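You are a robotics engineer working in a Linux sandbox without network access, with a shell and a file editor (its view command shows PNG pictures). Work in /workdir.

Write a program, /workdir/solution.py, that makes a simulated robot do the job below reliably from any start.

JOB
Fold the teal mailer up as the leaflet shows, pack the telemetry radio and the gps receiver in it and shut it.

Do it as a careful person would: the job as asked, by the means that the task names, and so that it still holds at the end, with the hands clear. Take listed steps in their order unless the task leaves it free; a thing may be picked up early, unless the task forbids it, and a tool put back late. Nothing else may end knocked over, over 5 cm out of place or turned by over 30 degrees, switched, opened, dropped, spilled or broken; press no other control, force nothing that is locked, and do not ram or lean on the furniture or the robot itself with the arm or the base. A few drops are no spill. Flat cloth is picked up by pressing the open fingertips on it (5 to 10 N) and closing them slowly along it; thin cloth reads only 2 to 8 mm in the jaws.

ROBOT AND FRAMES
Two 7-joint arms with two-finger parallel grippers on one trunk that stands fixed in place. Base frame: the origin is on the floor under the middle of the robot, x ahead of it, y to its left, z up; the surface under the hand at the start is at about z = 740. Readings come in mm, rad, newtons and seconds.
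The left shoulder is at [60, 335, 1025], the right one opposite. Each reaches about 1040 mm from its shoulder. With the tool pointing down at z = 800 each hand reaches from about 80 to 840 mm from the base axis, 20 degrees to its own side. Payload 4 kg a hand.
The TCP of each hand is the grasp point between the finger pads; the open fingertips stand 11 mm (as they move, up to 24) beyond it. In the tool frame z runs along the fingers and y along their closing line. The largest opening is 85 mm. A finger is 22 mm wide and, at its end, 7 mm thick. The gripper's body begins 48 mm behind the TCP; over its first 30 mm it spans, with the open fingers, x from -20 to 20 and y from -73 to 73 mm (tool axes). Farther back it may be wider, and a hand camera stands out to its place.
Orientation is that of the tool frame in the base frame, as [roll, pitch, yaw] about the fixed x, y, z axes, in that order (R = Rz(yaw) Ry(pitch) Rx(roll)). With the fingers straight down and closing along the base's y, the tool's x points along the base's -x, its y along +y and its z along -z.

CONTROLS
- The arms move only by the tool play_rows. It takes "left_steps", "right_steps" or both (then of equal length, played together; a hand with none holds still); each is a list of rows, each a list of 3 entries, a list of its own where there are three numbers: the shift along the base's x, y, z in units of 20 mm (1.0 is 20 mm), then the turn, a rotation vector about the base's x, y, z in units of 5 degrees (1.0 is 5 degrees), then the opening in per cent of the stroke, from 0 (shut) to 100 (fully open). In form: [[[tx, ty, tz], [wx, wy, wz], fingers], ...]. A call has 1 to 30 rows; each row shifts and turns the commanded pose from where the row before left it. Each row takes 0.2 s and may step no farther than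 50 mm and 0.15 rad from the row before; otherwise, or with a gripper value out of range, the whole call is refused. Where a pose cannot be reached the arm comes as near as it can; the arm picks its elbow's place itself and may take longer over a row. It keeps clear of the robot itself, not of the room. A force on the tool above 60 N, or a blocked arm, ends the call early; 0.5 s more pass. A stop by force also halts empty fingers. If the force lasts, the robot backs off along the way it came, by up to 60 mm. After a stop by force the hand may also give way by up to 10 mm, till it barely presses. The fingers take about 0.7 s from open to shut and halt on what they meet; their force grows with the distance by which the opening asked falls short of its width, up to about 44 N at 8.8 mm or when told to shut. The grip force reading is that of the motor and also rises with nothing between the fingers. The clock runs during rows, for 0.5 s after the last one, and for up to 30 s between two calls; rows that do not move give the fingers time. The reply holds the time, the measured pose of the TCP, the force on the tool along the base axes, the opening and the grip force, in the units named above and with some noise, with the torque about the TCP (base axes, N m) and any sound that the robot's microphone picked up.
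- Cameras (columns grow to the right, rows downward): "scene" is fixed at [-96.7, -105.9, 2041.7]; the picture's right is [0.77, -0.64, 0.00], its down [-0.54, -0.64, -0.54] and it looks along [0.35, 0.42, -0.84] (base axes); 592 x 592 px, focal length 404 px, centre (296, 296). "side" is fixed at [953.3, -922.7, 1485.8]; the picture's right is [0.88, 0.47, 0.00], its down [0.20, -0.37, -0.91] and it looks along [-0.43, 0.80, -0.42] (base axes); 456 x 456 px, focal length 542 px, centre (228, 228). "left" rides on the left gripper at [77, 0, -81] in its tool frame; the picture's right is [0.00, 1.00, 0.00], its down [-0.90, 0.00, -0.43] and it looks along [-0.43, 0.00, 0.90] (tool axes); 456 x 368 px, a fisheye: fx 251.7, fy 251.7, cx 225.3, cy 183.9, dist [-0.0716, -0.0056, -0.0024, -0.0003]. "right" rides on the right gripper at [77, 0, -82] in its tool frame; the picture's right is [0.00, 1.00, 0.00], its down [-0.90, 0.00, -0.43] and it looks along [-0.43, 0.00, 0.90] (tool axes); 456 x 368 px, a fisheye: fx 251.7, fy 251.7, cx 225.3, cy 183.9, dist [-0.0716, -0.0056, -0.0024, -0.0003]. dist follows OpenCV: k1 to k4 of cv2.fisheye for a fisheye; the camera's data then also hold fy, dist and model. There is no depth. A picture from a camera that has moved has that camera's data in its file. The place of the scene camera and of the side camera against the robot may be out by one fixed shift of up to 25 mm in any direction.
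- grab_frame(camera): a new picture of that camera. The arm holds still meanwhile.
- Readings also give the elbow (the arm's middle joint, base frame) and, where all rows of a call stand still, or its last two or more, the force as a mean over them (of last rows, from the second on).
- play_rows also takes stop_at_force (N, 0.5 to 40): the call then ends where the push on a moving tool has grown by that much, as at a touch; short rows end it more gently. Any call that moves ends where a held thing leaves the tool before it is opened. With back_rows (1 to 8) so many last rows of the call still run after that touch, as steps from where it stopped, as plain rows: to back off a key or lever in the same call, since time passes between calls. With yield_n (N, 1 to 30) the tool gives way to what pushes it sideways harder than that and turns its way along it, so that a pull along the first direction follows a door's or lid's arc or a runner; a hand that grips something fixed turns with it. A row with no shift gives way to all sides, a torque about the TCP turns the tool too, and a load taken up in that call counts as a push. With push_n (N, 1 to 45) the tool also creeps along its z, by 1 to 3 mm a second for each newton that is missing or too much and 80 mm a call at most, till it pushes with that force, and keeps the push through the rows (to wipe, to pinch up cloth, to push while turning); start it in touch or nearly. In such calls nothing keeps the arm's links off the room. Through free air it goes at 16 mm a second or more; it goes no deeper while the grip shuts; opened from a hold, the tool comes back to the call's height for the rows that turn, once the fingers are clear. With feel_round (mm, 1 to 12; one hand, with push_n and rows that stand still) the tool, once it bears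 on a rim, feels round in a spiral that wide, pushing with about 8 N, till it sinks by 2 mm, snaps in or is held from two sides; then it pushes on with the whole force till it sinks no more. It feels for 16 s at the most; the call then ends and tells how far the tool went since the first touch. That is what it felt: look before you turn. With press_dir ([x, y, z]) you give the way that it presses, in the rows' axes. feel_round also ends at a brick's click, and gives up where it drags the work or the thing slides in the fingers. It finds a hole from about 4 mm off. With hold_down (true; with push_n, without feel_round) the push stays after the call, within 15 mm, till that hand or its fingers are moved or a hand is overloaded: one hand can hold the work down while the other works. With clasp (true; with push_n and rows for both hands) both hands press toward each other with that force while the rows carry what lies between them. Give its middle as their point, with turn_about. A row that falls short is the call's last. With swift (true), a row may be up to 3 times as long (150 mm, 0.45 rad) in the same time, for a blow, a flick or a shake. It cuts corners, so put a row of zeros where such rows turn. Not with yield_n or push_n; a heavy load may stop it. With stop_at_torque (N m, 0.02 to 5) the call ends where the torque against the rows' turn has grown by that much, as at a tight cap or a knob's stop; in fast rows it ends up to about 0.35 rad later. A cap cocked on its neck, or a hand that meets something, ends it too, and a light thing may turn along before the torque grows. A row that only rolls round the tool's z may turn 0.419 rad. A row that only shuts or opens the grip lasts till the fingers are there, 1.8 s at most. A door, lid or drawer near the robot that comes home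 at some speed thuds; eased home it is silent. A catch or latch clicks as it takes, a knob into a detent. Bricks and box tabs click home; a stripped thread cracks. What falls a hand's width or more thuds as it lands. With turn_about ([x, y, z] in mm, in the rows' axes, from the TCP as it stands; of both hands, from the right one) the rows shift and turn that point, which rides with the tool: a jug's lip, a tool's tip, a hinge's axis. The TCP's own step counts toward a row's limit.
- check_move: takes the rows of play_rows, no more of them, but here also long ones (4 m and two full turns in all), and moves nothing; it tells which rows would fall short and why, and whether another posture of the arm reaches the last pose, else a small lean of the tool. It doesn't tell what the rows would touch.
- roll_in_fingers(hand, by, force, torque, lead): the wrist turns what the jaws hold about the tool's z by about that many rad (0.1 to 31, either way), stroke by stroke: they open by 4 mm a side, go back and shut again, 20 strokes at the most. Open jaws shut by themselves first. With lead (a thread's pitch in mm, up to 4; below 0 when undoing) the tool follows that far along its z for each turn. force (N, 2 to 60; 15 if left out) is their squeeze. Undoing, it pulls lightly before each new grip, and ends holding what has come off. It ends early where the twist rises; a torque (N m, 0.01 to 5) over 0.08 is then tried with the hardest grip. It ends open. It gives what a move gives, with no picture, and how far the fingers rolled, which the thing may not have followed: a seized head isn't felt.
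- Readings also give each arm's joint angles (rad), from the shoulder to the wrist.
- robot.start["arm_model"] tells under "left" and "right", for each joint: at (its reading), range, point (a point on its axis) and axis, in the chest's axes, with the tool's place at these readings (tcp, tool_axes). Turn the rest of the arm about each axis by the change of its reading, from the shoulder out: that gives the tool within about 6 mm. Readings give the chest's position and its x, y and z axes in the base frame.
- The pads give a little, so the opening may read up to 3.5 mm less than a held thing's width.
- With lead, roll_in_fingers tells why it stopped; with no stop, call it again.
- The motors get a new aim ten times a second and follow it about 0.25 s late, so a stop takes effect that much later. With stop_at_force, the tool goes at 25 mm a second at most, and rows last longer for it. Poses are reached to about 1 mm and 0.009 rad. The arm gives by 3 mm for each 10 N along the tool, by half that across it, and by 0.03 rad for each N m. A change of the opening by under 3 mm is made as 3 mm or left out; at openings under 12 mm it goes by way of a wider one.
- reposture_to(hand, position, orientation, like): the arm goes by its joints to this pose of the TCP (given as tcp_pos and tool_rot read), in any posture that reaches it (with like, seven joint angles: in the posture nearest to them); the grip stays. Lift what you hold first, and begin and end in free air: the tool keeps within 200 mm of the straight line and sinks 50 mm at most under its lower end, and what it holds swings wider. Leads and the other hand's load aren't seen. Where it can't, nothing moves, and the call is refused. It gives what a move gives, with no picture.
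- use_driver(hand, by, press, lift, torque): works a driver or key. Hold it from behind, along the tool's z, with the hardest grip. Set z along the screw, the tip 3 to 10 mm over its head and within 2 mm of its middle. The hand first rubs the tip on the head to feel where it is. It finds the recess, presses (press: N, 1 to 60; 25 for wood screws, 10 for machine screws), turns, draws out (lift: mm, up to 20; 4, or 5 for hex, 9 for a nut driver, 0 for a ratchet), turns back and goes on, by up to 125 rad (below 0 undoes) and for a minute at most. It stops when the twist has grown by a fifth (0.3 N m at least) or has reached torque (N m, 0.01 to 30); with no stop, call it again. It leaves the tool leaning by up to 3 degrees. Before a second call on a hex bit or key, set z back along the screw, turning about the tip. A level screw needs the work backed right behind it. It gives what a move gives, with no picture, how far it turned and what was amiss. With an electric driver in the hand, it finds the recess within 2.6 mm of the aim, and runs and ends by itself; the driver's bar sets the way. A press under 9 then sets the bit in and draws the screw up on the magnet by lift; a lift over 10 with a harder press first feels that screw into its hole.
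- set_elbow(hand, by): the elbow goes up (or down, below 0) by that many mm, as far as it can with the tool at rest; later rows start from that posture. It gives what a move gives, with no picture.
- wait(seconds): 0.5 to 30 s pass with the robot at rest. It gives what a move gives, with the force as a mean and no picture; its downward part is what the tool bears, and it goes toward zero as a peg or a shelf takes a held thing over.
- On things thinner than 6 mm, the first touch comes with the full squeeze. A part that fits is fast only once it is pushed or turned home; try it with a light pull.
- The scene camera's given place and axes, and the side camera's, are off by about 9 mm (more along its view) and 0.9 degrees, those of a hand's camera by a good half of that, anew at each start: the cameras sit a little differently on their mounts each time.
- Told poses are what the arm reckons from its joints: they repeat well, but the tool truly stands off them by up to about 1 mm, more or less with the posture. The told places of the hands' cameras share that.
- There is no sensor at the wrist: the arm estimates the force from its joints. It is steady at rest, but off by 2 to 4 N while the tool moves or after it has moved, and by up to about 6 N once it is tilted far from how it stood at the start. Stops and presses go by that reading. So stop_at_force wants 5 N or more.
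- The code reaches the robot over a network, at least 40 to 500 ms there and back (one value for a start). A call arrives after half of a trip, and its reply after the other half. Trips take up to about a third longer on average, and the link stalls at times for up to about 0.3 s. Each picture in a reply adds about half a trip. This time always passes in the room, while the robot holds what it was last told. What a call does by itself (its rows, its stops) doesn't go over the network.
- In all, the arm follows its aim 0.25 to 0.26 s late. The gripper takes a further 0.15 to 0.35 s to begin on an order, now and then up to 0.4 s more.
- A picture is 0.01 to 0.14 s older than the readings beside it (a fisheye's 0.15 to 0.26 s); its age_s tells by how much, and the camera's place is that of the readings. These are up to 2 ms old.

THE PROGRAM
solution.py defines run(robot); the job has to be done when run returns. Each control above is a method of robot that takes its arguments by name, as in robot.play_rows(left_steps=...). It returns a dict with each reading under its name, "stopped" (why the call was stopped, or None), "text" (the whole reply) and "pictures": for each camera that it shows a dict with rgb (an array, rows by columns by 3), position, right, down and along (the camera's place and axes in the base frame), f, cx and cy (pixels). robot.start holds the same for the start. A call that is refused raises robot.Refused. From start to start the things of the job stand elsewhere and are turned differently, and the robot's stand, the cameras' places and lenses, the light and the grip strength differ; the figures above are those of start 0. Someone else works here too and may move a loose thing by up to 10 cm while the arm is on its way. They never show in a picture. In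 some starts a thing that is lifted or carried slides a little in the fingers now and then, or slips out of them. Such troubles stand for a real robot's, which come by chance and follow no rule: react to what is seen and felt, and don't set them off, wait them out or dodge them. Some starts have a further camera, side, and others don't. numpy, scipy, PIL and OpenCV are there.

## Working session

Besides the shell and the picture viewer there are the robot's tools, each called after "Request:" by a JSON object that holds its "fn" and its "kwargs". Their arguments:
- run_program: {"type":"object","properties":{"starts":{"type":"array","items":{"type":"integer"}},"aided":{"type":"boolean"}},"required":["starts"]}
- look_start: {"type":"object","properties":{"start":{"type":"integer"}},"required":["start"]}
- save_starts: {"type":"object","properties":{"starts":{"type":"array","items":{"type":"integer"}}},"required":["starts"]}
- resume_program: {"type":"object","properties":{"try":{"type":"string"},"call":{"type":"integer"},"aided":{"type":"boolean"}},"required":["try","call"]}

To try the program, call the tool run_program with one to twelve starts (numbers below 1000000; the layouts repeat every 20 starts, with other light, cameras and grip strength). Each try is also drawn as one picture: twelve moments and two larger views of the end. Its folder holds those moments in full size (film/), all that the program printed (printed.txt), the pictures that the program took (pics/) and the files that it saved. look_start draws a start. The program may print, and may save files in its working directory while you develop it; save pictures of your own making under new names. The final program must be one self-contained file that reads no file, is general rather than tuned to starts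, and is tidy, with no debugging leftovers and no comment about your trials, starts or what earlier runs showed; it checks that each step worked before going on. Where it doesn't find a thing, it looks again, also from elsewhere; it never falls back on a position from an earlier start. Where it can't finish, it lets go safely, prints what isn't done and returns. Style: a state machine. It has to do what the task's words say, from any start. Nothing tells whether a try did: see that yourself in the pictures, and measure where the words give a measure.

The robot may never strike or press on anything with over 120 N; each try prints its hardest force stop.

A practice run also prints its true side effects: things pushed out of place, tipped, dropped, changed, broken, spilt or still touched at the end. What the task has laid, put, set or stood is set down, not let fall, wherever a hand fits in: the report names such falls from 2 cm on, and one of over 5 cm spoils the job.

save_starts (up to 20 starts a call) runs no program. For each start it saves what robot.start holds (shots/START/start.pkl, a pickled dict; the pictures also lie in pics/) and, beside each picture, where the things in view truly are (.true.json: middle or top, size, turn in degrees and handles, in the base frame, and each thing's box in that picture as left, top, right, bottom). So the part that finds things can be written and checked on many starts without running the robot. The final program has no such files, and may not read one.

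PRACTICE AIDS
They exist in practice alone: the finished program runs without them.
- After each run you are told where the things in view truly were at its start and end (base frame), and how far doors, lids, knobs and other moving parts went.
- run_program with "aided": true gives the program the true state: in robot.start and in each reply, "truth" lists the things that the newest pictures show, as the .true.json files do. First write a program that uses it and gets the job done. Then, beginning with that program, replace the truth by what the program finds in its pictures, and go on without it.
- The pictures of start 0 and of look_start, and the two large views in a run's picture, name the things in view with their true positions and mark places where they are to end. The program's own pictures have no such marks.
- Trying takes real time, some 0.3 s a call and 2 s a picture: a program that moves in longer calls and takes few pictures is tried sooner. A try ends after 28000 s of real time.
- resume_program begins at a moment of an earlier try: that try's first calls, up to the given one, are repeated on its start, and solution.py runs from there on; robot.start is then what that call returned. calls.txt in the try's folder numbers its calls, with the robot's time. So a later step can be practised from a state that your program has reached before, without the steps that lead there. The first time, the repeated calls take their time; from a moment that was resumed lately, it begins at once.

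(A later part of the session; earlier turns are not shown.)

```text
truly, at the start (base frame, mm): teal mailer middle [414.0, -33.0, 741.0], turned -112.0 degrees; telemetry radio middle [481.0, 231.0, 748.0], turned -25.0 degrees; teal mailer inside top [418.0, -34.0, 743.0], turned -112.0 degrees; gps receiver middle [515.0, -328.0, 748.0], turned -179.0 degrees; teal mailer right lid wing middle [532.0, -186.0, 741.0], turned to 0.0 degrees (shut 90.0, open 0.0); teal mailer right back ear middle [450.0, -164.0, 741.0], turned to 0.0 degrees (shut 90.0, open 0.0); teal mailer right inner wall middle [346.0, -203.0, 741.0], turned to 0.0 degrees (shut 90.0, open 0.0); teal mailer right wall top middle [358.0, -173.0, 741.0], turned to 0.0 degrees (shut 90.0, open 0.0); teal mailer right outer wall middle [370.0, -142.0, 741.0], turned to -0.0 degrees (shut 90.0, open 0.0); teal mailer left inner wall middle [482.0, 137.0, 741.0], turned to 0.0 degrees (shut 90.0, open 0.0); teal mailer left wall top middle [470.0, 107.0, 741.0], turned to 0.0 degrees (shut 90.0, open 0.0); teal mailer lid middle [568.0, -94.0, 741.0], turned to -0.0 degrees (shut 90.0, open 0.0); teal mailer left outer wall middle [458.0, 77.0, 741.0], turned to -0.0 degrees (shut 90.0, open 0.0); teal mailer left front ear middle [378.0, 99.0, 741.0], turned to -0.0 degrees (shut 90.0, open 0.0); teal mailer tuck flap middle [640.0, -123.0, 741.0], turned to -0.0 degrees (shut 90.0, open 0.0); teal mailer back wall middle [492.0, -64.0, 741.0], turned to -0.0 degrees (shut 90.0, open 0.0)
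truly, at the end (base frame, mm): teal mailer middle [414.0, -33.0, 741.0], turned -112.0 degrees; telemetry radio middle [481.0, 231.0, 748.0], turned -25.0 degrees; teal mailer inside top [418.0, -34.0, 743.0], turned -112.0 degrees; gps receiver middle [515.0, -328.0, 748.0], turned -179.0 degrees; teal mailer right inner wall middle [346.0, -203.0, 741.0], turned to 0.0 degrees (shut 90.0, open 0.0); teal mailer right wall top middle [358.0, -173.0, 741.0], turned to 0.0 degrees (shut 90.0, open 0.0); teal mailer right back ear middle [450.0, -164.0, 741.0], turned to 0.0 degrees (shut 90.0, open 0.0); teal mailer right lid wing middle [532.0, -186.0, 741.0], turned to 0.0 degrees (shut 90.0, open 0.0); teal mailer right outer wall middle [370.0, -142.0, 741.0], turned to -0.0 degrees (shut 90.0, open 0.0); teal mailer left inner wall middle [482.0, 137.0, 741.0], turned to 0.0 degrees (shut 90.0, open 0.0); teal mailer left wall top middle [470.0, 107.0, 741.0], turned to 0.0 degrees (shut 90.0, open 0.0); teal mailer left front ear middle [378.0, 99.0, 741.0], turned to -0.0 degrees (shut 90.0, open 0.0); teal mailer right front ear middle [298.0, -103.0, 741.0], turned to -0.0 degrees (shut 90.0, open 0.0); teal mailer left outer wall middle [458.0, 77.0, 741.0], turned to -0.0 degrees (shut 90.0, open 0.0)
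truly, parts that move: teal mailer right lid wing turns from 90 (shut) to 0 (open) degrees: 0 at the start, 0 to 0 on the way, 0 at the end; teal mailer right back ear turns from 90 (shut) to 0 (open) degrees: 0 at the start, 0 to 0 on the way, 0 at the end; teal mailer right inner wall turns from 90 (shut) to 0 (open) degrees: 0 at the start, 0 to 0 on the way, 0 at the end; teal mailer right wall top turns from 90 (shut) to 0 (open) degrees: 0 at the start, 0 to 0 on the way, 0 at the end; teal mailer right outer wall turns from 90 (shut) to 0 (open) degrees: -0 at the start, -0 to -0 on the way, -0 at the end; teal mailer left inner wall turns from 90 (shut) to 0 (open) degrees: 0 at the start, 0 to 0 on the way, 0 at the end; teal mailer left wall top turns from 90 (shut) to 0 (open) degrees: 0 at the start, 0 to 0 on the way, 0 at the end; teal mailer lid turns from 90 (shut) to 0 (open) degrees: -0 at the start, -0 to -0 on the way, -0 at the end

start 4: the program ran to its end; ended at 31 s after 20 calls; force stops 0; side effects: none; picture: runs/028_start4/film.png
truly, at the start (base frame, mm): teal mailer middle [573.0, 41.0, 741.0], turned 25.0 degrees; telemetry radio middle [707.0, 335.0, 748.0], turned -61.0 degrees; teal mailer inside top [571.0, 45.0, 743.0], turned 25.0 degrees; gps receiver middle [646.0, -132.0, 748.0], turned -80.0 degrees; teal mailer left front ear middle [508.0, -79.0, 741.0], turned to -0.0 degrees (shut 90.0, open 0.0); teal mailer tuck flap middle [472.0, 263.0, 741.0], turned to -0.0 degrees (shut 90.0, open 0.0); teal mailer front wall middle [607.0, -35.0, 741.0], turned to 0.0 degrees (shut 90.0, open 0.0); teal mailer left wall top middle [435.0, -22.0, 741.0], turned to 0.0 degrees (shut 90.0, open 0.0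); teal mailer left outer wall middle [465.0, -8.0, 741.0], turned to -0.0 degrees (shut 90.0, open 0.0); teal mailer left inner wall middle [406.0, -35.0, 741.0], turned to 0.0 degrees (shut 90.0, open 0.0); teal mailer right lid wing middle [593.0, 233.0, 741.0], turned to 0.0 degrees (shut 90.0, open 0.0); teal mailer lid middle [504.0, 191.0, 741.0], turned to -0.0 degrees (shut 90.0, open 0.0); teal mailer left back ear middle [440.0, 71.0, 741.0], turned to 0.0 degrees (shut 90.0, open 0.0); teal mailer left lid wing middle [414.0, 151.0, 741.0], turned to 0.0 degrees (shut 90.0, open 0.0); teal mailer right front ear middle [706.0, 11.0, 741.0], turned to -0.0 degrees (shut 90.0, open 0.0); teal mailer right back ear middle [637.0, 161.0, 741.0], turned to 0.0 degrees (shut 90.0, open 0.0)
truly, at the end (base frame, mm): teal mailer middle [573.0, 41.0, 741.0], turned 25.0 degrees; telemetry radio middle [707.0, 335.0, 748.0], turned -61.0 degrees; teal mailer inside top [571.0, 45.0, 743.0], turned 25.0 degrees; gps receiver middle [646.0, -132.0, 748.0], turned -80.0 degrees; teal mailer tuck flap middle [472.0, 263.0, 741.0], turned to -0.0 degrees (shut 90.0, open 0.0); teal mailer lid middle [504.0, 191.0, 741.0], turned to -0.0 degrees (shut 90.0, open 0.0); teal mailer left lid wing middle [414.0, 151.0, 741.0], turned to 0.0 degrees (shut 90.0, open 0.0); teal mailer right lid wing middle [593.0, 233.0, 741.0], turned to 0.0 degrees (shut 90.0, open 0.0); teal mailer back wall middle [538.0, 117.0, 741.0], turned to -0.0 degrees (shut 90.0, open 0.0); teal mailer left back ear middle [440.0, 71.0, 741.0], turned to 0.0 degrees (shut 90.0, open 0.0); teal mailer left front ear middle [508.0, -79.0, 741.0], turned to -0.0 degrees (shut 90.0, open 0.0); teal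 mailer right back ear middle [637.0, 161.0, 741.0], turned to 0.0 degrees (shut 90.0, open 0.0)
truly, parts that move: teal mailer left front ear turns from 90 (shut) to 0 (open) degrees: -0 at the start, -0 to -0 on the way, -0 at the end; teal mailer tuck flap turns from 90 (shut) to 0 (open) degrees: -0 at the start, -0 to -0 on the way, -0 at the end; teal mailer front wall turns from 90 (shut) to 0 (open) degrees: 0 at the start, 0 to 0 on the way, 0 at the end; teal mailer left wall top turns from 90 (shut) to 0 (open) degrees: 0 at the start, 0 to 0 on the way, 0 at the end; teal mailer left outer wall turns from 90 (shut) to 0 (open) degrees: -0 at the start, -0 to -0 on the way, -0 at the end; teal mailer left inner wall turns from 90 (shut) to 0 (open) degrees: 0 at the start, 0 to 0 on the way, 0 at the end; teal mailer right lid wing turns from 90 (shut) to 0 (open) degrees: 0 at the start, 0 to 0 on the way, 0 at the end; teal mailer lid turns from 90 (shut) to 0 (open) degrees: -0 at the start, -0 to -0 on the way, -0 at the end
trouble a pose is out of reach 19]
right_elbow: [101.0, -401.2, 1438.1]
left joints allow a turn about the tool's z of: [6.283, 0.0]
chest position: [0.0, 0.0, 1024.9]
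chest axes: [[1.0, 0.0, 0.0], [0.0, 1.0, 0.0], [0.0, 0.0, 1.0]]

start 5: the program ran to its end; ended at 29 s after 20 calls; force stops 0; side effects: none; picture: runs/028_start5/film.png
truly, at the start (base frame, mm): teal mailer middle [502.0, 51.0, 741.0], turned -88.0 degrees; telemetry radio middle [673.0, 293.0, 748.0], turned 66.0 degrees; teal mailer inside top [506.0, 51.0, 743.0], turned -88.0 degrees; gps receiver middle [495.0, -283.0, 748.0], turned -111.0 degrees; teal mailer left inner wall middle [495.0, 234.0, 741.0], turned to 0.0 degrees (shut 90.0, open 0.0); teal mailer left wall top middle [496.0, 202.0, 741.0], turned to 0.0 degrees (shut 90.0, open 0.0); teal mailer left outer wall middle [498.0, 169.0, 741.0], turned to -0.0 degrees (shut 90.0, open 0.0); teal mailer left back ear middle [580.0, 163.0, 741.0], turned to 0.0 degrees (shut 90.0, open 0.0); teal mailer left front ear middle [416.0, 156.0, 741.0], turned to -0.0 degrees (shut 90.0, open 0.0); teal mailer left lid wing middle [664.0, 156.0, 741.0], turned to 0.0 degrees (shut 90.0, open 0.0); teal mailer right inner wall middle [509.0, -132.0, 741.0], turned to 0.0 degrees (shut 90.0, open 0.0); teal mailer back wall middle [586.0, 54.0, 741.0], turned to -0.0 degrees (shut 90.0, open 0.0); teal mailer front wall middle [419.0, 48.0, 741.0], turned to 0.0 degrees (shut 90.0, open 0.0); teal mailer right wall top middle [508.0, -100.0, 741.0], turned to 0.0 degrees (shut 90.0, open 0.0); teal mailer right outer wall middle [507.0, -67.0, 741.0], turned to -0.0 degrees (shut 90.0, open 0.0); teal mailer lid middle [668.0, 57.0, 741.0], turned to -0.0 degrees (shut 90.0, open 0.0)
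truly, at the end (base frame, mm): teal mailer middle [502.0, 51.0, 741.0], turned -88.0 degrees; telemetry radio middle [673.0, 293.0, 748.0], turned 66.0 degrees; teal mailer inside top [506.0, 51.0, 743.0], turned -88.0 degrees; gps receiver middle [495.0, -283.0, 748.0], turned -111.0 degrees; teal mailer left inner wall middle [495.0, 234.0, 741.0], turned to 0.0 degrees (shut 90.0, open 0.0); teal mailer left wall top middle [496.0, 202.0, 741.0], turned to 0.0 degrees (shut 90.0, open 0.0); teal mailer left front ear middle [416.0, 156.0, 741.0], turned to -0.0 degrees (shut 90.0, open 0.0); teal mailer left outer wall middle [498.0, 169.0, 741.0], turned to -0.0 degrees (shut 90.0, open 0.0); teal mailer right inner wall middle [509.0, -132.0, 741.0], turned to 0.0 degrees (shut 90.0, open 0.0); teal mailer left back ear middle [580.0, 163.0, 741.0], turned to 0.0 degrees (shut 90.0, open 0.0); teal mailer right wall top middle [508.0, -100.0, 741.0], turned to 0.0 degrees (shut 90.0, open 0.0); teal mailer right front ear middle [424.0, -61.0, 741.0], turned to -0.0 degrees (shut 90.0, open 0.0)
truly, parts that move: teal mailer left inner wall turns from 90 (shut) to 0 (open) degrees: 0 at the start, 0 to 0 on the way, 0 at the end; teal mailer left wall top turns from 90 (shut) to 0 (open) degrees: 0 at the start, 0 to 0 on the way, 0 at the end; teal mailer left outer wall turns from 90 (shut) to 0 (open) degrees: -0 at the start, -0 to -0 on the way, -0 at the end; teal mailer left back ear turns from 90 (shut) to 0 (open) degrees: 0 at the start, 0 to 0 on the way, 0 at the end; teal mailer left front ear turns from 90 (shut) to 0 (open) degrees: -0 at the start, -0 to -0 on the way, -0 at the end; teal mailer left lid wing turns from 90 (shut) to 0 (open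) degrees: 0 at the start, 0 to 0 on the way, 0 at the end; teal mailer right inner wall turns from 90 (shut) to 0 (open) degrees: 0 at the start, 0 to 0 on the way, 0 at the end; teal mailer back wall turns from 90 (shut) to 0 (open) degrees: -0 at the start, -0 to -0 on the way, -0 at the end

start 6: the program ran to its end; ended at 29 s after 20 calls; force stops 0; side effects: none; picture: runs/028_start6/film.png
truly, at the start (base frame, mm): teal mailer middle [538.0, -125.0, 741.0], turned 57.0 degrees; telemetry radio middle [594.0, 179.0, 748.0], turned -71.0 degrees; teal mailer inside top [534.0, -122.0, 743.0], turned 57.0 degrees; gps receiver middle [558.0, -343.0, 748.0], turned -180.0 degrees; teal mailer left front ear middle [548.0, -260.0, 741.0], turned to -0.0 degrees (shut 90.0, open 0.0); teal mailer left inner wall middle [439.0, -278.0, 741.0], turned to 0.0 degrees (shut 90.0, open 0.0); teal mailer left wall top middle [456.0, -251.0, 741.0], turned to 0.0 degrees (shut 90.0, open 0.0); teal mailer left outer wall middle [474.0, -224.0, 741.0], turned to -0.0 degrees (shut 90.0, open 0.0); teal mailer front wall middle [608.0, -170.0, 741.0], turned to 0.0 degrees (shut 90.0, open 0.0); teal mailer left back ear middle [410.0, -171.0, 741.0], turned to 0.0 degrees (shut 90.0, open 0.0); teal mailer back wall middle [467.0, -79.0, 741.0], turned to -0.0 degrees (shut 90.0, open 0.0); teal mailer left lid wing middle [345.0, -117.0, 741.0], turned to 0.0 degrees (shut 90.0, open 0.0); teal mailer right front ear middle [666.0, -78.0, 741.0], turned to -0.0 degrees (shut 90.0, open 0.0); teal mailer right outer wall middle [602.0, -25.0, 741.0], turned to -0.0 degrees (shut 90.0, open 0.0); teal mailer lid middle [399.0, -35.0,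 741.0], turned to -0.0 degrees (shut 90.0, open 0.0); teal mailer right back ear middle [528.0, 11.0, 741.0], turned to 0.0 degrees (shut 90.0, open 0.0)
truly, at the end (base frame, mm): teal mailer middle [538.0, -125.0, 741.0], turned 57.0 degrees; telemetry radio middle [594.0, 179.0, 748.0], turned -71.0 degrees; teal mailer inside top [534.0, -122.0, 743.0], turned 57.0 degrees; gps receiver middle [558.0, -343.0, 748.0], turned -180.0 degrees; teal mailer left inner wall middle [439.0, -278.0, 741.0], turned to 0.0 degrees (shut 90.0, open 0.0); teal mailer left wall top middle [456.0, -251.0, 741.0], turned to 0.0 degrees (shut 90.0, open 0.0); teal mailer left outer wall middle [474.0, -224.0, 741.0], turned to -0.0 degrees (shut 90.0, open 0.0); teal mailer left front ear middle [548.0, -260.0, 741.0], turned to -0.0 degrees (shut 90.0, open 0.0); teal mailer left back ear middle [410.0, -171.0, 741.0], turned to 0.0 degrees (shut 90.0, open 0.0); teal mailer left lid wing middle [345.0, -117.0, 741.0], turned to 0.0 degrees (shut 90.0, open 0.0); teal mailer front wall middle [608.0, -170.0, 741.0], turned to 0.0 degrees (shut 90.0, open 0.0); teal mailer back wall middle [467.0, -79.0, 741.0], turned to -0.0 degrees (shut 90.0, open 0.0)
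truly, parts that move: teal mailer left front ear turns from 90 (shut) to 0 (open) degrees: -0 at the start, -0 to -0 on the way, -0 at the end; teal mailer left inner wall turns from 90 (shut) to 0 (open) degrees: 0 at the start, 0 to 0 on the way, 0 at the end; teal mailer left wall top turns from 90 (shut) to 0 (open) degrees: 0 at the start, 0 to 0 on the way, 0 at the end; teal mailer left outer wall turns from 90 (shut) to 0 (open) degrees: -0 at the start, -0 to -0 on the way, -0 at the end; teal mailer front wall turns from 90 (shut) to 0 (open) degrees: 0 at the start, 0 to 0 on the way, 0 at the end; teal mailer left back ear turns from 90 (shut) to 0 (open) degrees: 0 at the start, 0 to 0 on the way, 0 at the end; teal mailer back wall turns from 90 (shut) to 0 (open) degrees: -0 at the start, -0 to -0 on the way, -0 at the end; teal mailer left lid wing turns from 90 (shut) to 0 (open) degrees: 0 at the start, 0 to 0 on the way, 0 at the end
trouble a pose is out of reach 5 rad)
right joints allow a turn about the tool's z of: [0.0, -6.283]
chest position: [0.0, -0.2, 1024.9]
chest axes: [[1.0, 0.0, 0.0], [0.0, 1.0, 0.0], [0.0, 0.0, 1.0]]
head pan, tilt: [0.051, 0.899]
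trouble a pose is out of reach  1309.3]
left joints allow a turn about the tool's z of: [6.283, 0.0]
chest position: [0.0, -0.2, 1024.9]
chest axes: [[1.0, 0.0, 0.0], [0.0, 1.0, 0.0], [0.0, 0.0, 1.0]]
head pan, tilt: [0.051, 0.899]
trouble a pose is out of reach  1309.3]
left joints allow a turn about the tool's z of: [6.283, 0.0]
chest position: [0.0, -0.2, 1024.9]
chest axes: [[1.0, 0.0, 0.0], [0.0, 1.0, 0.0], [0.0, 0.0, 1.0]]
head pan, tilt: [0.051, 0.899]
trouble a pose is out of reach  1309.3]
left joints allow a turn about the tool's z of: [6.283, 0.0]
chest position: [0.0, -0.2, 1024.9]
chest axes: [[1.0, 0.0, 0.0], [0.0, 1.0, 0.0], [0.0, 0.0, 1.0]]
head pan, tilt: [0.051, 0.899]

start 7: the program ran to its end; ended at 33 s after 20 calls; force stops 0; side effects: none; picture: runs/028_start7/film.png
truly, at the start (base frame, mm): teal mailer middle [453.0, -107.0, 741.0], turned 140.0 degrees; telemetry radio middle [547.0, 89.0, 748.0], turned -156.0 degrees; teal mailer inside top [451.0, -110.0, 743.0], turned 140.0 degrees; gps receiver middle [495.0, -412.0, 748.0], turned 122.0 degrees; teal mailer left lid wing middle [422.0, -297.0, 741.0], turned to 0.0 degrees (shut 90.0, open 0.0); teal mailer left back ear middle [484.0, -239.0, 741.0], turned to 0.0 degrees (shut 90.0, open 0.0); teal mailer right front ear middle [423.0, 26.0, 741.0], turned to -0.0 degrees (shut 90.0, open 0.0); teal mailer left inner wall middle [593.0, -224.0, 741.0], turned to 0.0 degrees (shut 90.0, open 0.0); teal mailer left wall top middle [569.0, -204.0, 741.0], turned to 0.0 degrees (shut 90.0, open 0.0); teal mailer tuck flap middle [296.0, -293.0, 741.0], turned to -0.0 degrees (shut 90.0, open 0.0); teal mailer lid middle [347.0, -233.0, 741.0], turned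 to -0.0 degrees (shut 90.0, open 0.0); teal mailer left outer wall middle [544.0, -183.0, 741.0], turned to -0.0 degrees (shut 90.0, open 0.0); teal mailer front wall middle [507.0, -43.0, 741.0], turned to 0.0 degrees (shut 90.0, open 0.0); teal mailer right outer wall middle [363.0, -31.0, 741.0], turned to -0.0 degrees (shut 90.0, open 0.0); teal mailer right wall top middle [338.0, -10.0, 741.0], turned to 0.0 degrees (shut 90.0, open 0.0); teal mailer right inner wall middle [313.0, 11.0, 741.0], turned to 0.0 degrees (shut 90.0, open 0.0)
truly, at the end (base frame, mm): teal mailer middle [453.0, -107.0, 741.0], turned 140.0 degrees; telemetry radio middle [547.0, 89.0, 748.0], turned -156.0 degrees; teal mailer inside top [451.0, -110.0, 743.0], turned 140.0 degrees; gps receiver middle [495.0, -412.0, 748.0], turned 122.0 degrees; teal mailer left lid wing middle [422.0, -297.0, 741.0], turned to 0.0 degrees (shut 90.0, open 0.0); teal mailer tuck flap middle [296.0, -293.0, 741.0], turned to -0.0 degrees (shut 90.0, open 0.0); teal mailer lid middle [347.0, -233.0, 741.0], turned to -0.0 degrees (shut 90.0, open 0.0); teal mailer left back ear middle [484.0, -239.0, 741.0], turned to 0.0 degrees (shut 90.0, open 0.0); teal mailer back wall middle [399.0, -171.0, 741.0], turned to -0.0 degrees (shut 90.0, open 0.0); teal mailer left wall top middle [569.0, -204.0, 741.0], turned to 0.0 degrees (shut 90.0, open 0.0); teal mailer left outer wall middle [544.0, -183.0, 741.0], turned to -0.0 degrees (shut 90.0, open 0.0); teal mailer left inner wall middle [593.0, -224.0, 741.0], turned to 0.0 degrees (shut 90.0, open 0.0); teal mailer right lid wing middle [271.0, -170.0, 741.0], turned to 0.0 degrees (shut 90.0, open 0.0); teal mailer right back ear middle [317.0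, -100.0, 741.0], turned to 0.0 degrees (shut 90.0, open 0.0); teal mailer left front ear middle [589.0, -114.0, 741.0], turned to -0.0 degrees (shut 90.0, open 0.0)
truly, parts that move: teal mailer left lid wing turns from 90 (shut) to 0 (open) degrees: 0 at the start, 0 to 0 on the way, 0 at the end; teal mailer left back ear turns from 90 (shut) to 0 (open) degrees: 0 at the start, 0 to 0 on the way, 0 at the end; teal mailer right front ear turns from 90 (shut) to 0 (open) degrees: -0 at the start, -0 to -0 on the way, -0 at the end; teal mailer left inner wall turns from 90 (shut) to 0 (open) degrees: 0 at the start, 0 to 0 on the way, 0 at the end; teal mailer left wall top turns from 90 (shut) to 0 (open) degrees: 0 at the start, 0 to 0 on the way, 0 at the end; teal mailer tuck flap turns from 90 (shut) to 0 (open) degrees: -0 at the start, -0 to -0 on the way, -0 at the end; teal mailer lid turns from 90 (shut) to 0 (open) degrees: -0 at the start, -0 to -0 on the way, -0 at the end; teal mailer left outer wall turns from 90 (shut) to 0 (open) degrees: -0 at the start, -0 to -0 on the way, -0 at the end
trouble a pose is out of reach der); short by 6.0 mm and 0.105 rad)
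right joints allow a turn about the tool's z of: [0.0, -6.283]
chest position: [-0.2, -0.1, 1024.9]
chest axes: [[1.0, 0.0, 0.0], [0.0, 1.0, 0.0], [0.0, 0.0, 1.0]]

start 8: the program ran to its end; ended at 37 s after 20 calls; force stops 0; side effects: none; picture: runs/028_start8/film.png
truly, at the start (base frame, mm): teal mailer middle [535.0, 170.0, 741.0], turned -141.0 degrees; telemetry radio middle [590.0, 368.0, 748.0], turned 14.0 degrees; teal mailer inside top [538.0, 167.0, 743.0], turned -141.0 degrees; gps receiver middle [492.0, -306.0, 748.0], turned 169.0 degrees; teal mailer left front ear middle [568.0, 302.0, 741.0], turned to -0.0 degrees (shut 90.0, open 0.0); teal mailer front wall middle [483.0, 235.0, 741.0], turned to 0.0 degrees (shut 90.0, open 0.0); teal mailer left outer wall middle [627.0, 245.0, 741.0], turned to -0.0 degrees (shut 90.0, open 0.0); teal mailer left wall top middle [652.0, 265.0, 741.0], turned to 0.0 degrees (shut 90.0, open 0.0); teal mailer left inner wall middle [677.0, 286.0, 741.0], turned to 0.0 degrees (shut 90.0, open 0.0); teal mailer right front ear middle [399.0, 165.0, 741.0], turned to -0.0 degrees (shut 90.0, open 0.0); teal mailer left back ear middle [671.0, 175.0, 741.0], turned to 0.0 degrees (shut 90.0, open 0.0); teal mailer right lid wing middle [563.0, -21.0, 741.0], turned to 0.0 degrees (shut 90.0, open 0.0); teal mailer right back ear middle [503.0, 38.0, 741.0], turned to 0.0 degrees (shut 90.0, open 0.0); teal mailer right inner wall middle [393.0, 55.0, 741.0], turned to 0.0 degrees (shut 90.0, open 0.0); teal mailer back wall middle [588.0, 105.0, 741.0], turned to -0.0 degrees (shut 90.0, open 0.0); teal mailer right outer wall middle [444.0, 96.0, 741.0], turned to -0.0 degrees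 (shut 90.0, open 0.0)
truly, at the end (base frame, mm): teal mailer middle [535.0, 170.0, 741.0], turned -141.0 degrees; telemetry radio middle [590.0, 368.0, 748.0], turned 14.0 degrees; teal mailer inside top [538.0, 167.0, 743.0], turned -141.0 degrees; gps receiver middle [492.0, -306.0, 748.0], turned 169.0 degrees; teal mailer front wall middle [483.0, 235.0, 741.0], turned to 0.0 degrees (shut 90.0, open 0.0); teal mailer left front ear middle [568.0, 302.0, 741.0], turned to -0.0 degrees (shut 90.0, open 0.0); teal mailer right front ear middle [399.0, 165.0, 741.0], turned to -0.0 degrees (shut 90.0, open 0.0); teal mailer left outer wall middle [627.0, 245.0, 741.0], turned to -0.0 degrees (shut 90.0, open 0.0); teal mailer left wall top middle [652.0, 265.0, 741.0], turned to 0.0 degrees (shut 90.0, open 0.0); teal mailer left inner wall middle [677.0, 286.0, 741.0], turned to 0.0 degrees (shut 90.0, open 0.0); teal mailer right outer wall middle [444.0, 96.0, 741.0], turned to -0.0 degrees (shut 90.0, open 0.0); teal mailer right wall top middle [418.0, 75.0, 741.0], turned to 0.0 degrees (shut 90.0, open 0.0)
truly, parts that move: teal mailer left front ear turns from 90 (shut) to 0 (open) degrees: -0 at the start, -0 to -0 on the way, -0 at the end; teal mailer front wall turns from 90 (shut) to 0 (open) degrees: 0 at the start, 0 to 0 on the way, 0 at the end; teal mailer left outer wall turns from 90 (shut) to 0 (open) degrees: -0 at the start, -0 to -0 on the way, -0 at the end; teal mailer left wall top turns from 90 (shut) to 0 (open) degrees: 0 at the start, 0 to 0 on the way, 0 at the end; teal mailer left inner wall turns from 90 (shut) to 0 (open) degrees: 0 at the start, 0 to 0 on the way, 0 at the end; teal mailer right front ear turns from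 90 (shut) to 0 (open) degrees: -0 at the start, -0 to -0 on the way, -0 at the end; teal mailer left back ear turns from 90 (shut) to 0 (open) degrees: 0 at the start, 0 to 0 on the way, 0 at the end; teal mailer right lid wing turns from 90 (shut) to 0 (open) degrees: 0 at the start, 0 to 0 on the way, 0 at the end
trouble a pose is out of reach  rad)
right joints allow a turn about the tool's z of: [5.411, -0.524]
chest position: [-0.2, -0.0, 1024.7]
chest axes: [[1.0, 0.0, 0.0], [0.0, 1.0, 0.0], [0.0, 0.0, 1.0]]
head pan, tilt: [0.0, 1.121]
trouble a pose is out of reach , 1442.1]
left joints allow a turn about the tool's z of: [6.283, 0.0]
chest position: [-0.2, -0.0, 1024.7]
chest axes: [[1.0, 0.0, 0.0], [0.0, 1.0, 0.0], [0.0, 0.0, 1.0]]
head pan, tilt: [0.0, 1.121]

start 9: the program ran to its end; ended at 33 s after 20 calls; force stops 0; side effects: none; picture: runs/028_start9/film.png
truly, at the start (base frame, mm): teal mailer middle [493.0, 52.0, 741.0], turned -97.0 degrees; telemetry radio middle [593.0, 336.0, 748.0], turned -71.0 degrees; teal mailer inside top [497.0, 51.0, 743.0], turned -97.0 degrees; gps receiver middle [533.0, -284.0, 748.0], turned 85.0 degrees; teal mailer right wall top middle [476.0, -98.0, 741.0], turned to 0.0 degrees (shut 90.0, open 0.0); teal mailer right inner wall middle [472.0, -130.0, 741.0], turned to 0.0 degrees (shut 90.0, open 0.0); teal mailer right outer wall middle [479.0, -65.0, 741.0], turned to -0.0 degrees (shut 90.0, open 0.0); teal mailer right front ear middle [399.0, -47.0, 741.0], turned to -0.0 degrees (shut 90.0, open 0.0); teal mailer right back ear middle [562.0, -65.0, 741.0], turned to 0.0 degrees (shut 90.0, open 0.0); teal mailer left inner wall middle [514.0, 234.0, 741.0], turned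 to 0.0 degrees (shut 90.0, open 0.0); teal mailer left wall top middle [510.0, 202.0, 741.0], turned to 0.0 degrees (shut 90.0, open 0.0); teal mailer left outer wall middle [506.0, 169.0, 741.0], turned to -0.0 degrees (shut 90.0, open 0.0); teal mailer left front ear middle [424.0, 169.0, 741.0], turned to -0.0 degrees (shut 90.0, open 0.0); teal mailer front wall middle [410.0, 61.0, 741.0], turned to 0.0 degrees (shut 90.0, open 0.0); teal mailer back wall middle [576.0, 42.0, 741.0], turned to -0.0 degrees (shut 90.0, open 0.0); teal mailer left back ear middle [587.0, 150.0, 741.0], turned to 0.0 degrees (shut 90.0, open 0.0)
truly, at the end (base frame, mm): teal mailer middle [493.0, 52.0, 741.0], turned -97.0 degrees; telemetry radio middle [593.0, 336.0, 748.0], turned -71.0 degrees; teal mailer inside top [497.0, 51.0, 743.0], turned -97.0 degrees; gps receiver middle [533.0, -284.0, 748.0], turned 85.0 degrees; teal mailer left inner wall middle [514.0, 234.0, 741.0], turned to 0.0 degrees (shut 90.0, open 0.0); teal mailer left wall top middle [510.0, 202.0, 741.0], turned to 0.0 degrees (shut 90.0, open 0.0); teal mailer left front ear middle [424.0, 169.0, 741.0], turned to -0.0 degrees (shut 90.0, open 0.0); teal mailer left outer wall middle [506.0, 169.0, 741.0], turned to -0.0 degrees (shut 90.0, open 0.0); teal mailer right inner wall middle [472.0, -130.0, 741.0], turned to 0.0 degrees (shut 90.0, open 0.0); teal mailer left back ear middle [587.0, 150.0, 741.0], turned to 0.0 degrees (shut 90.0, open 0.0); teal mailer right wall top middle [476.0, -98.0, 741.0], turned to 0.0 degrees (shut 90.0, open 0.0); teal mailer front wall middle [410.0, 61.0, 741.0], turned to 0.0 degrees (shut 90.0, open 0.0); teal mailer right outer wall middle [479.0, -65.0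, 741.0], turned to -0.0 degrees (shut 90.0, open 0.0)
truly, parts that move: teal mailer right wall top turns from 90 (shut) to 0 (open) degrees: 0 at the start, 0 to 0 on the way, 0 at the end; teal mailer right inner wall turns from 90 (shut) to 0 (open) degrees: 0 at the start, 0 to 0 on the way, 0 at the end; teal mailer right outer wall turns from 90 (shut) to 0 (open) degrees: -0 at the start, -0 to -0 on the way, -0 at the end; teal mailer right front ear turns from 90 (shut) to 0 (open) degrees: -0 at the start, -0 to -0 on the way, -0 at the end; teal mailer right back ear turns from 90 (shut) to 0 (open) degrees: 0 at the start, 0 to 0 on the way, 0 at the end; teal mailer left inner wall turns from 90 (shut) to 0 (open) degrees: 0 at the start, 0 to 0 on the way, 0 at the end; teal mailer left wall top turns from 90 (shut) to 0 (open) degrees: 0 at the start, 0 to 0 on the way, 0 at the end; teal mailer left outer wall turns from 90 (shut) to 0 (open) degrees: -0 at the start, -0 to -0 on the way, -0 at the end
trouble a pose is out of reach 42.0]
left joints allow a turn about the tool's z of: [1.047, -5.061]
chest position: [-0.1, 0.0, 1024.8]
chest axes: [[1.0, 0.0, 0.0], [0.0, 1.0, 0.0], [0.0, 0.0, 1.0]]
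head pan, tilt: [0.031, 1.197]
```

```bash
cd /workdir && ls -la && ls src dev runs | head -80 && cat src/a_base.py
```

```text
total 56
drwxr-xr-x  9 agent agent 4096 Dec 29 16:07 .
drwxr-xr-x 22 root  root  4096 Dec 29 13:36 ..
-rw-r--r--  1 agent agent  917 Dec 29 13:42 camlib.py
drwxr-xr-x  3 agent agent 4096 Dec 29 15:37 dev
-rwxr-xr-x  1 agent agent  172 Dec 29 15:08 dryf
-rwxr-xr-x  1 agent agent   89 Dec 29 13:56 ll
drwxr-xr-x  2 agent agent 4096 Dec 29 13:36 pics
drwxr-xr-x 41 agent agent 4096 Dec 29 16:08 runs
drwxr-xr-x 22 agent agent 4096 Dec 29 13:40 shots
-rw-r--r--  1 agent agent 1150 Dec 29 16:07 solution.py
drwxr-xr-x  3 agent agent 4096 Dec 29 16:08 src
drwxr-xr-x  3 agent agent 4096 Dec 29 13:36 start0
-rw-r--r--  1 agent agent  646 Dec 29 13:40 summ.py
drwxr-xr-x  2 agent agent 4096 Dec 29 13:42 v
dev:
__pycache__
dry.py
geo.py
st.py
xlib.py

runs:
002_start0
003_start5
004_start5
005_start5
006_start5
007_start5
008_start5
009_start5
010_start5
011_start5
012_start25
012_start45
012_start5
012_start9
013_start5
014_start5
015_start5
016_start5
017_start5
018_start5
019_start5
020_start5
021_start5
022_start5
023_start5
024_start5
025_start5
026_start5
027_start5
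028_start0
028_start1
028_start2
028_start3
028_start4
028_start5
028_start6
028_start7
028_start8
028_start9

src:
__pycache__
a_base.py
"""Fold the teal mailer, pack the telemetry radio and the gps receiver in it, and shut it.

Lengths are in mm and angles in degrees. The bench frame has its origin on the table's plane under
the robot, x to the right, y ahead and z up. The mailer's frame has its origin under the middle of
its floor and y toward the lid. Strokes are written for the right side and mirrored for the left.
"""
import re
from collections import namedtuple

import cv2
import numpy as np
from scipy import ndimage
from scipy.spatial.transform import Rotation

RIGHT, LEFT = 1, -1
HAND = {RIGHT: 'right', LEFT: 'left'}
UP = np.array([0.0, 0.0, 1.0])
BENCH_AXES = np.array([[0.0, 1.0, 0.0], [-1.0, 0.0, 0.0], [0.0, 0.0, 1.0]])
BENCH_ORIGIN = np.array([0.0, 0.0, 740.0])
STROKE = 85.0
FINGER_HALF_WIDTH, FINGER_THICKNESS = 11.0, 7.2


class Trouble(Exception):
    """A step did not go as it should; the state machine looks again and decides what to do."""


# ---------------------------------------------------------------- geometry

def vec(*parts):
    return np.array(parts, float)


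def unit(v):
    return np.asarray(v, float) / np.linalg.norm(v)


def sind(a):
    return np.sin(np.radians(a))


def cosd(a):
    return np.cos(np.radians(a))


def heading(v):
    return np.degrees(np.arctan2(v[1], v[0]))


def wrap(a):
    return (a + 180.0) % 360.0 - 180.0


def turn(axis, angle):
    x, y, z = unit(axis)
    cross = np.array([[0, -z, y], [z, 0, -x], [-y, x, 0]])
    return np.eye(3) + sind(angle) * cross + (1 - cosd(angle)) * cross @ cross


def stance(lean=0.0, toward=0.0, camera=-90.0):
    """Tool axes: fingers down and the camera at that heading, then the wrist leant toward a heading."""
    down = np.array([[cosd(camera), sind(camera), 0], [sind(camera), -cosd(camera), 0], [0, 0, -1]])
    return turn((-sind(toward), cosd(toward), 0), lean) @ down


def tip_reach(gap):
    """How far the fingertips stand beyond the TCP at this opening."""
    return np.sqrt(57.49 ** 2 - (gap / 2 - 5.7) ** 2) - 33.0


def tip_radius(axes, direction, gap=0.0):
    """How far the fingertips' corners stand out from their middle along a direction."""
    return (FINGER_HALF_WIDTH * abs(direction @ axes[:, 0])
            + (gap / 2 + FINGER_THICKNESS) * abs(direction @ axes[:, 1]))


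class Way(namedtuple('Way', 'tip axes gap')):
    """A pose of a hand: the point between its fingertips, its axes and its opening."""

    def __new__(cls, tip, axes, gap=0.0):
        return super().__new__(cls, np.asarray(tip, float), axes, float(gap))

    def by(self, x=0.0, y=0.0, z=0.0, gap=None):
        return Way(self.tip + (x, y, z), self.axes, self.gap if gap is None else gap)

    def on(self, side):
        flip = vec(side, 1, 1)
        return Way(self.tip * flip, flip[:, None] * self.axes * vec(1, side, 1), self.gap)

    def placed(self, pose):
        spin = turn(UP, pose[2])
        return Way(spin @ self.tip + (pose[0], pose[1], 0), spin @ self.axes, self.gap)

    @property
    def tcp(self):
        return self.tip - self.axes[:, 2] * tip_reach(self.gap)


def placed(points, pose):
    """Points of a frame with this pose (x, y, heading), in the frame around it."""
    points = np.asarray(points, float)
    n = points.shape[-1]
    return points @ turn(UP, pose[2])[:n, :n].T + vec(pose[0], pose[1], 0)[:n]


def inverse(pose):
    return vec(*placed(-np.asarray(pose[:2], float), (0, 0, -pose[2])), -pose[2])


# ---------------------------------------------------------------- the arms

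class Arms:
    """Turns hand poses in the bench frame into rows, and keeps track of what was last asked."""

    def __init__(self, robot):
        self.robot = robot
        self.state = robot.start
        self.heard = ''
        self.aim = {}
        for side in HAND:
            self.aim[side] = self.measured(side)

    def measured(self, side):
        name = HAND[side]
        axes = BENCH_AXES.T @ Rotation.from_euler('xyz', self.state[name + '_tool_rot']).as_matrix()
        tcp = (self.state[name + '_tcp_pos'] - BENCH_ORIGIN) @ BENCH_AXES
        gap = float(np.clip(self.width(side), 0, STROKE))
        return Way(tcp + axes[:, 2] * tip_reach(gap), axes, gap)

    def width(self, side):
        return self.state[HAND[side] + '_width']

    def force(self, side):
        return np.asarray(self.state[HAND[side] + '_contact_force']) @ BENCH_AXES

    def settle(self, side):
        """Take the measured pose for the commanded one: right in free air and after a stop."""
        now, gap = self.measured(side), self.aim[side].gap
        self.aim[side] = Way(now.tcp + now.axes[:, 2] * tip_reach(gap), now.axes, gap)

    def wait(self, seconds):
        self.note(self.robot.wait(seconds=seconds))

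    def note(self, reply):
        self.state = reply
        self.heard += ' '.join(re.findall(r'heard: (.*)', reply['text'])) + ' '

    @staticmethod
    def rows(start, path, step):
        """For each row: its entries, the pose that it ends in and the number of its waypoint."""
        out = []
        for number, way in enumerate(path):
            shift = way.tcp - start.tcp
            twist = Rotation.from_matrix(way.axes @ start.axes.T).as_rotvec()
            count = int(max(1, np.ceil(np.linalg.norm(shift) / step), np.ceil(np.linalg.norm(twist) / 0.13)))
            marks = np.round(np.outer(np.arange(count + 1) / count, shift), 1)
            for k in range(1, count + 1):
                axes = Rotation.from_rotvec(twist * k / count).as_matrix() @ start.axes
                end = Way(start.tcp + marks[k] + axes[:, 2] * tip_reach(way.gap), axes, way.gap)
                row = [(BENCH_AXES @ (marks[k] - marks[k - 1]) / 20).tolist(),
                       (BENCH_AXES @ np.degrees(twist) / count / 5).tolist(),
                       float(np.clip(100 * way.gap / STROKE, 0, 100))]
                out.append((row, end, number))
            start = out[-1][1]
        return out

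    def play(self, paths, step=40.0, free=False, carrying=False, touch=None):
        """Move one hand or both through waypoints. Returns False where a touch or a loss ended it."""
        paths = {side: list(path) for side, path in paths.items()}
        options = {'stop_at_force': touch} if touch else {}
        for _ in range(40):
            plans = {side: self.rows(self.aim[side], path, step) for side, path in paths.items()}
            longest = max(len(plan) for plan in plans.values())
            count = min(longest, 30)
            for plan in plans.values():
                row, end, number = plan[-1]
                plan += [([[0, 0, 0], [0, 0, 0], row[2]], end, number)] * (longest - len(plan))
            steps = {HAND[side] + '_steps': [p[0] for p in plan[:count]] for side, plan in plans.items()}
            self.note(self.robot.play_rows(**steps, **options))
            text, stopped = self.state['text'], self.state['stopped']
            broke_off = re.search(r'stopped in row (\d+)', text)
            done = int(broke_off.group(1)) - 1 if stopped and broke_off else count
            for side, plan in plans.items():
                self.aim[side] = plan[min(done, count - 1)][1]
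                paths[side] = paths[side][plan[min(done, longest - 1)][2]:]
                if stopped or 'out of reach' in text:
                    self.settle(side)
            if 'held thing left' in text:
                if carrying:
                    return False
            elif stopped and touch:
                return False
            elif stopped or 'out of reach' in text:
                raise Trouble(str(stopped or 'a pose is out of reach'))
            elif count == longest:
                for side in paths if free else ():
                    self.settle(side)
                return True
        raise Trouble('a move does not come to its end')

    def picture(self, side):
        return self.robot.grab_frame(camera=HAND[side])['pictures'][HAND[side]]


def eye(target, axes, distance, gap=STROKE):
    """The hand's pose from which its camera sees a point well clear of the fingers."""
    return Way(target + axes @ (vec(-77, 0, 81 + tip_reach(gap)) - distance * unit((-0.2, 0, 1))), axes, gap)
```

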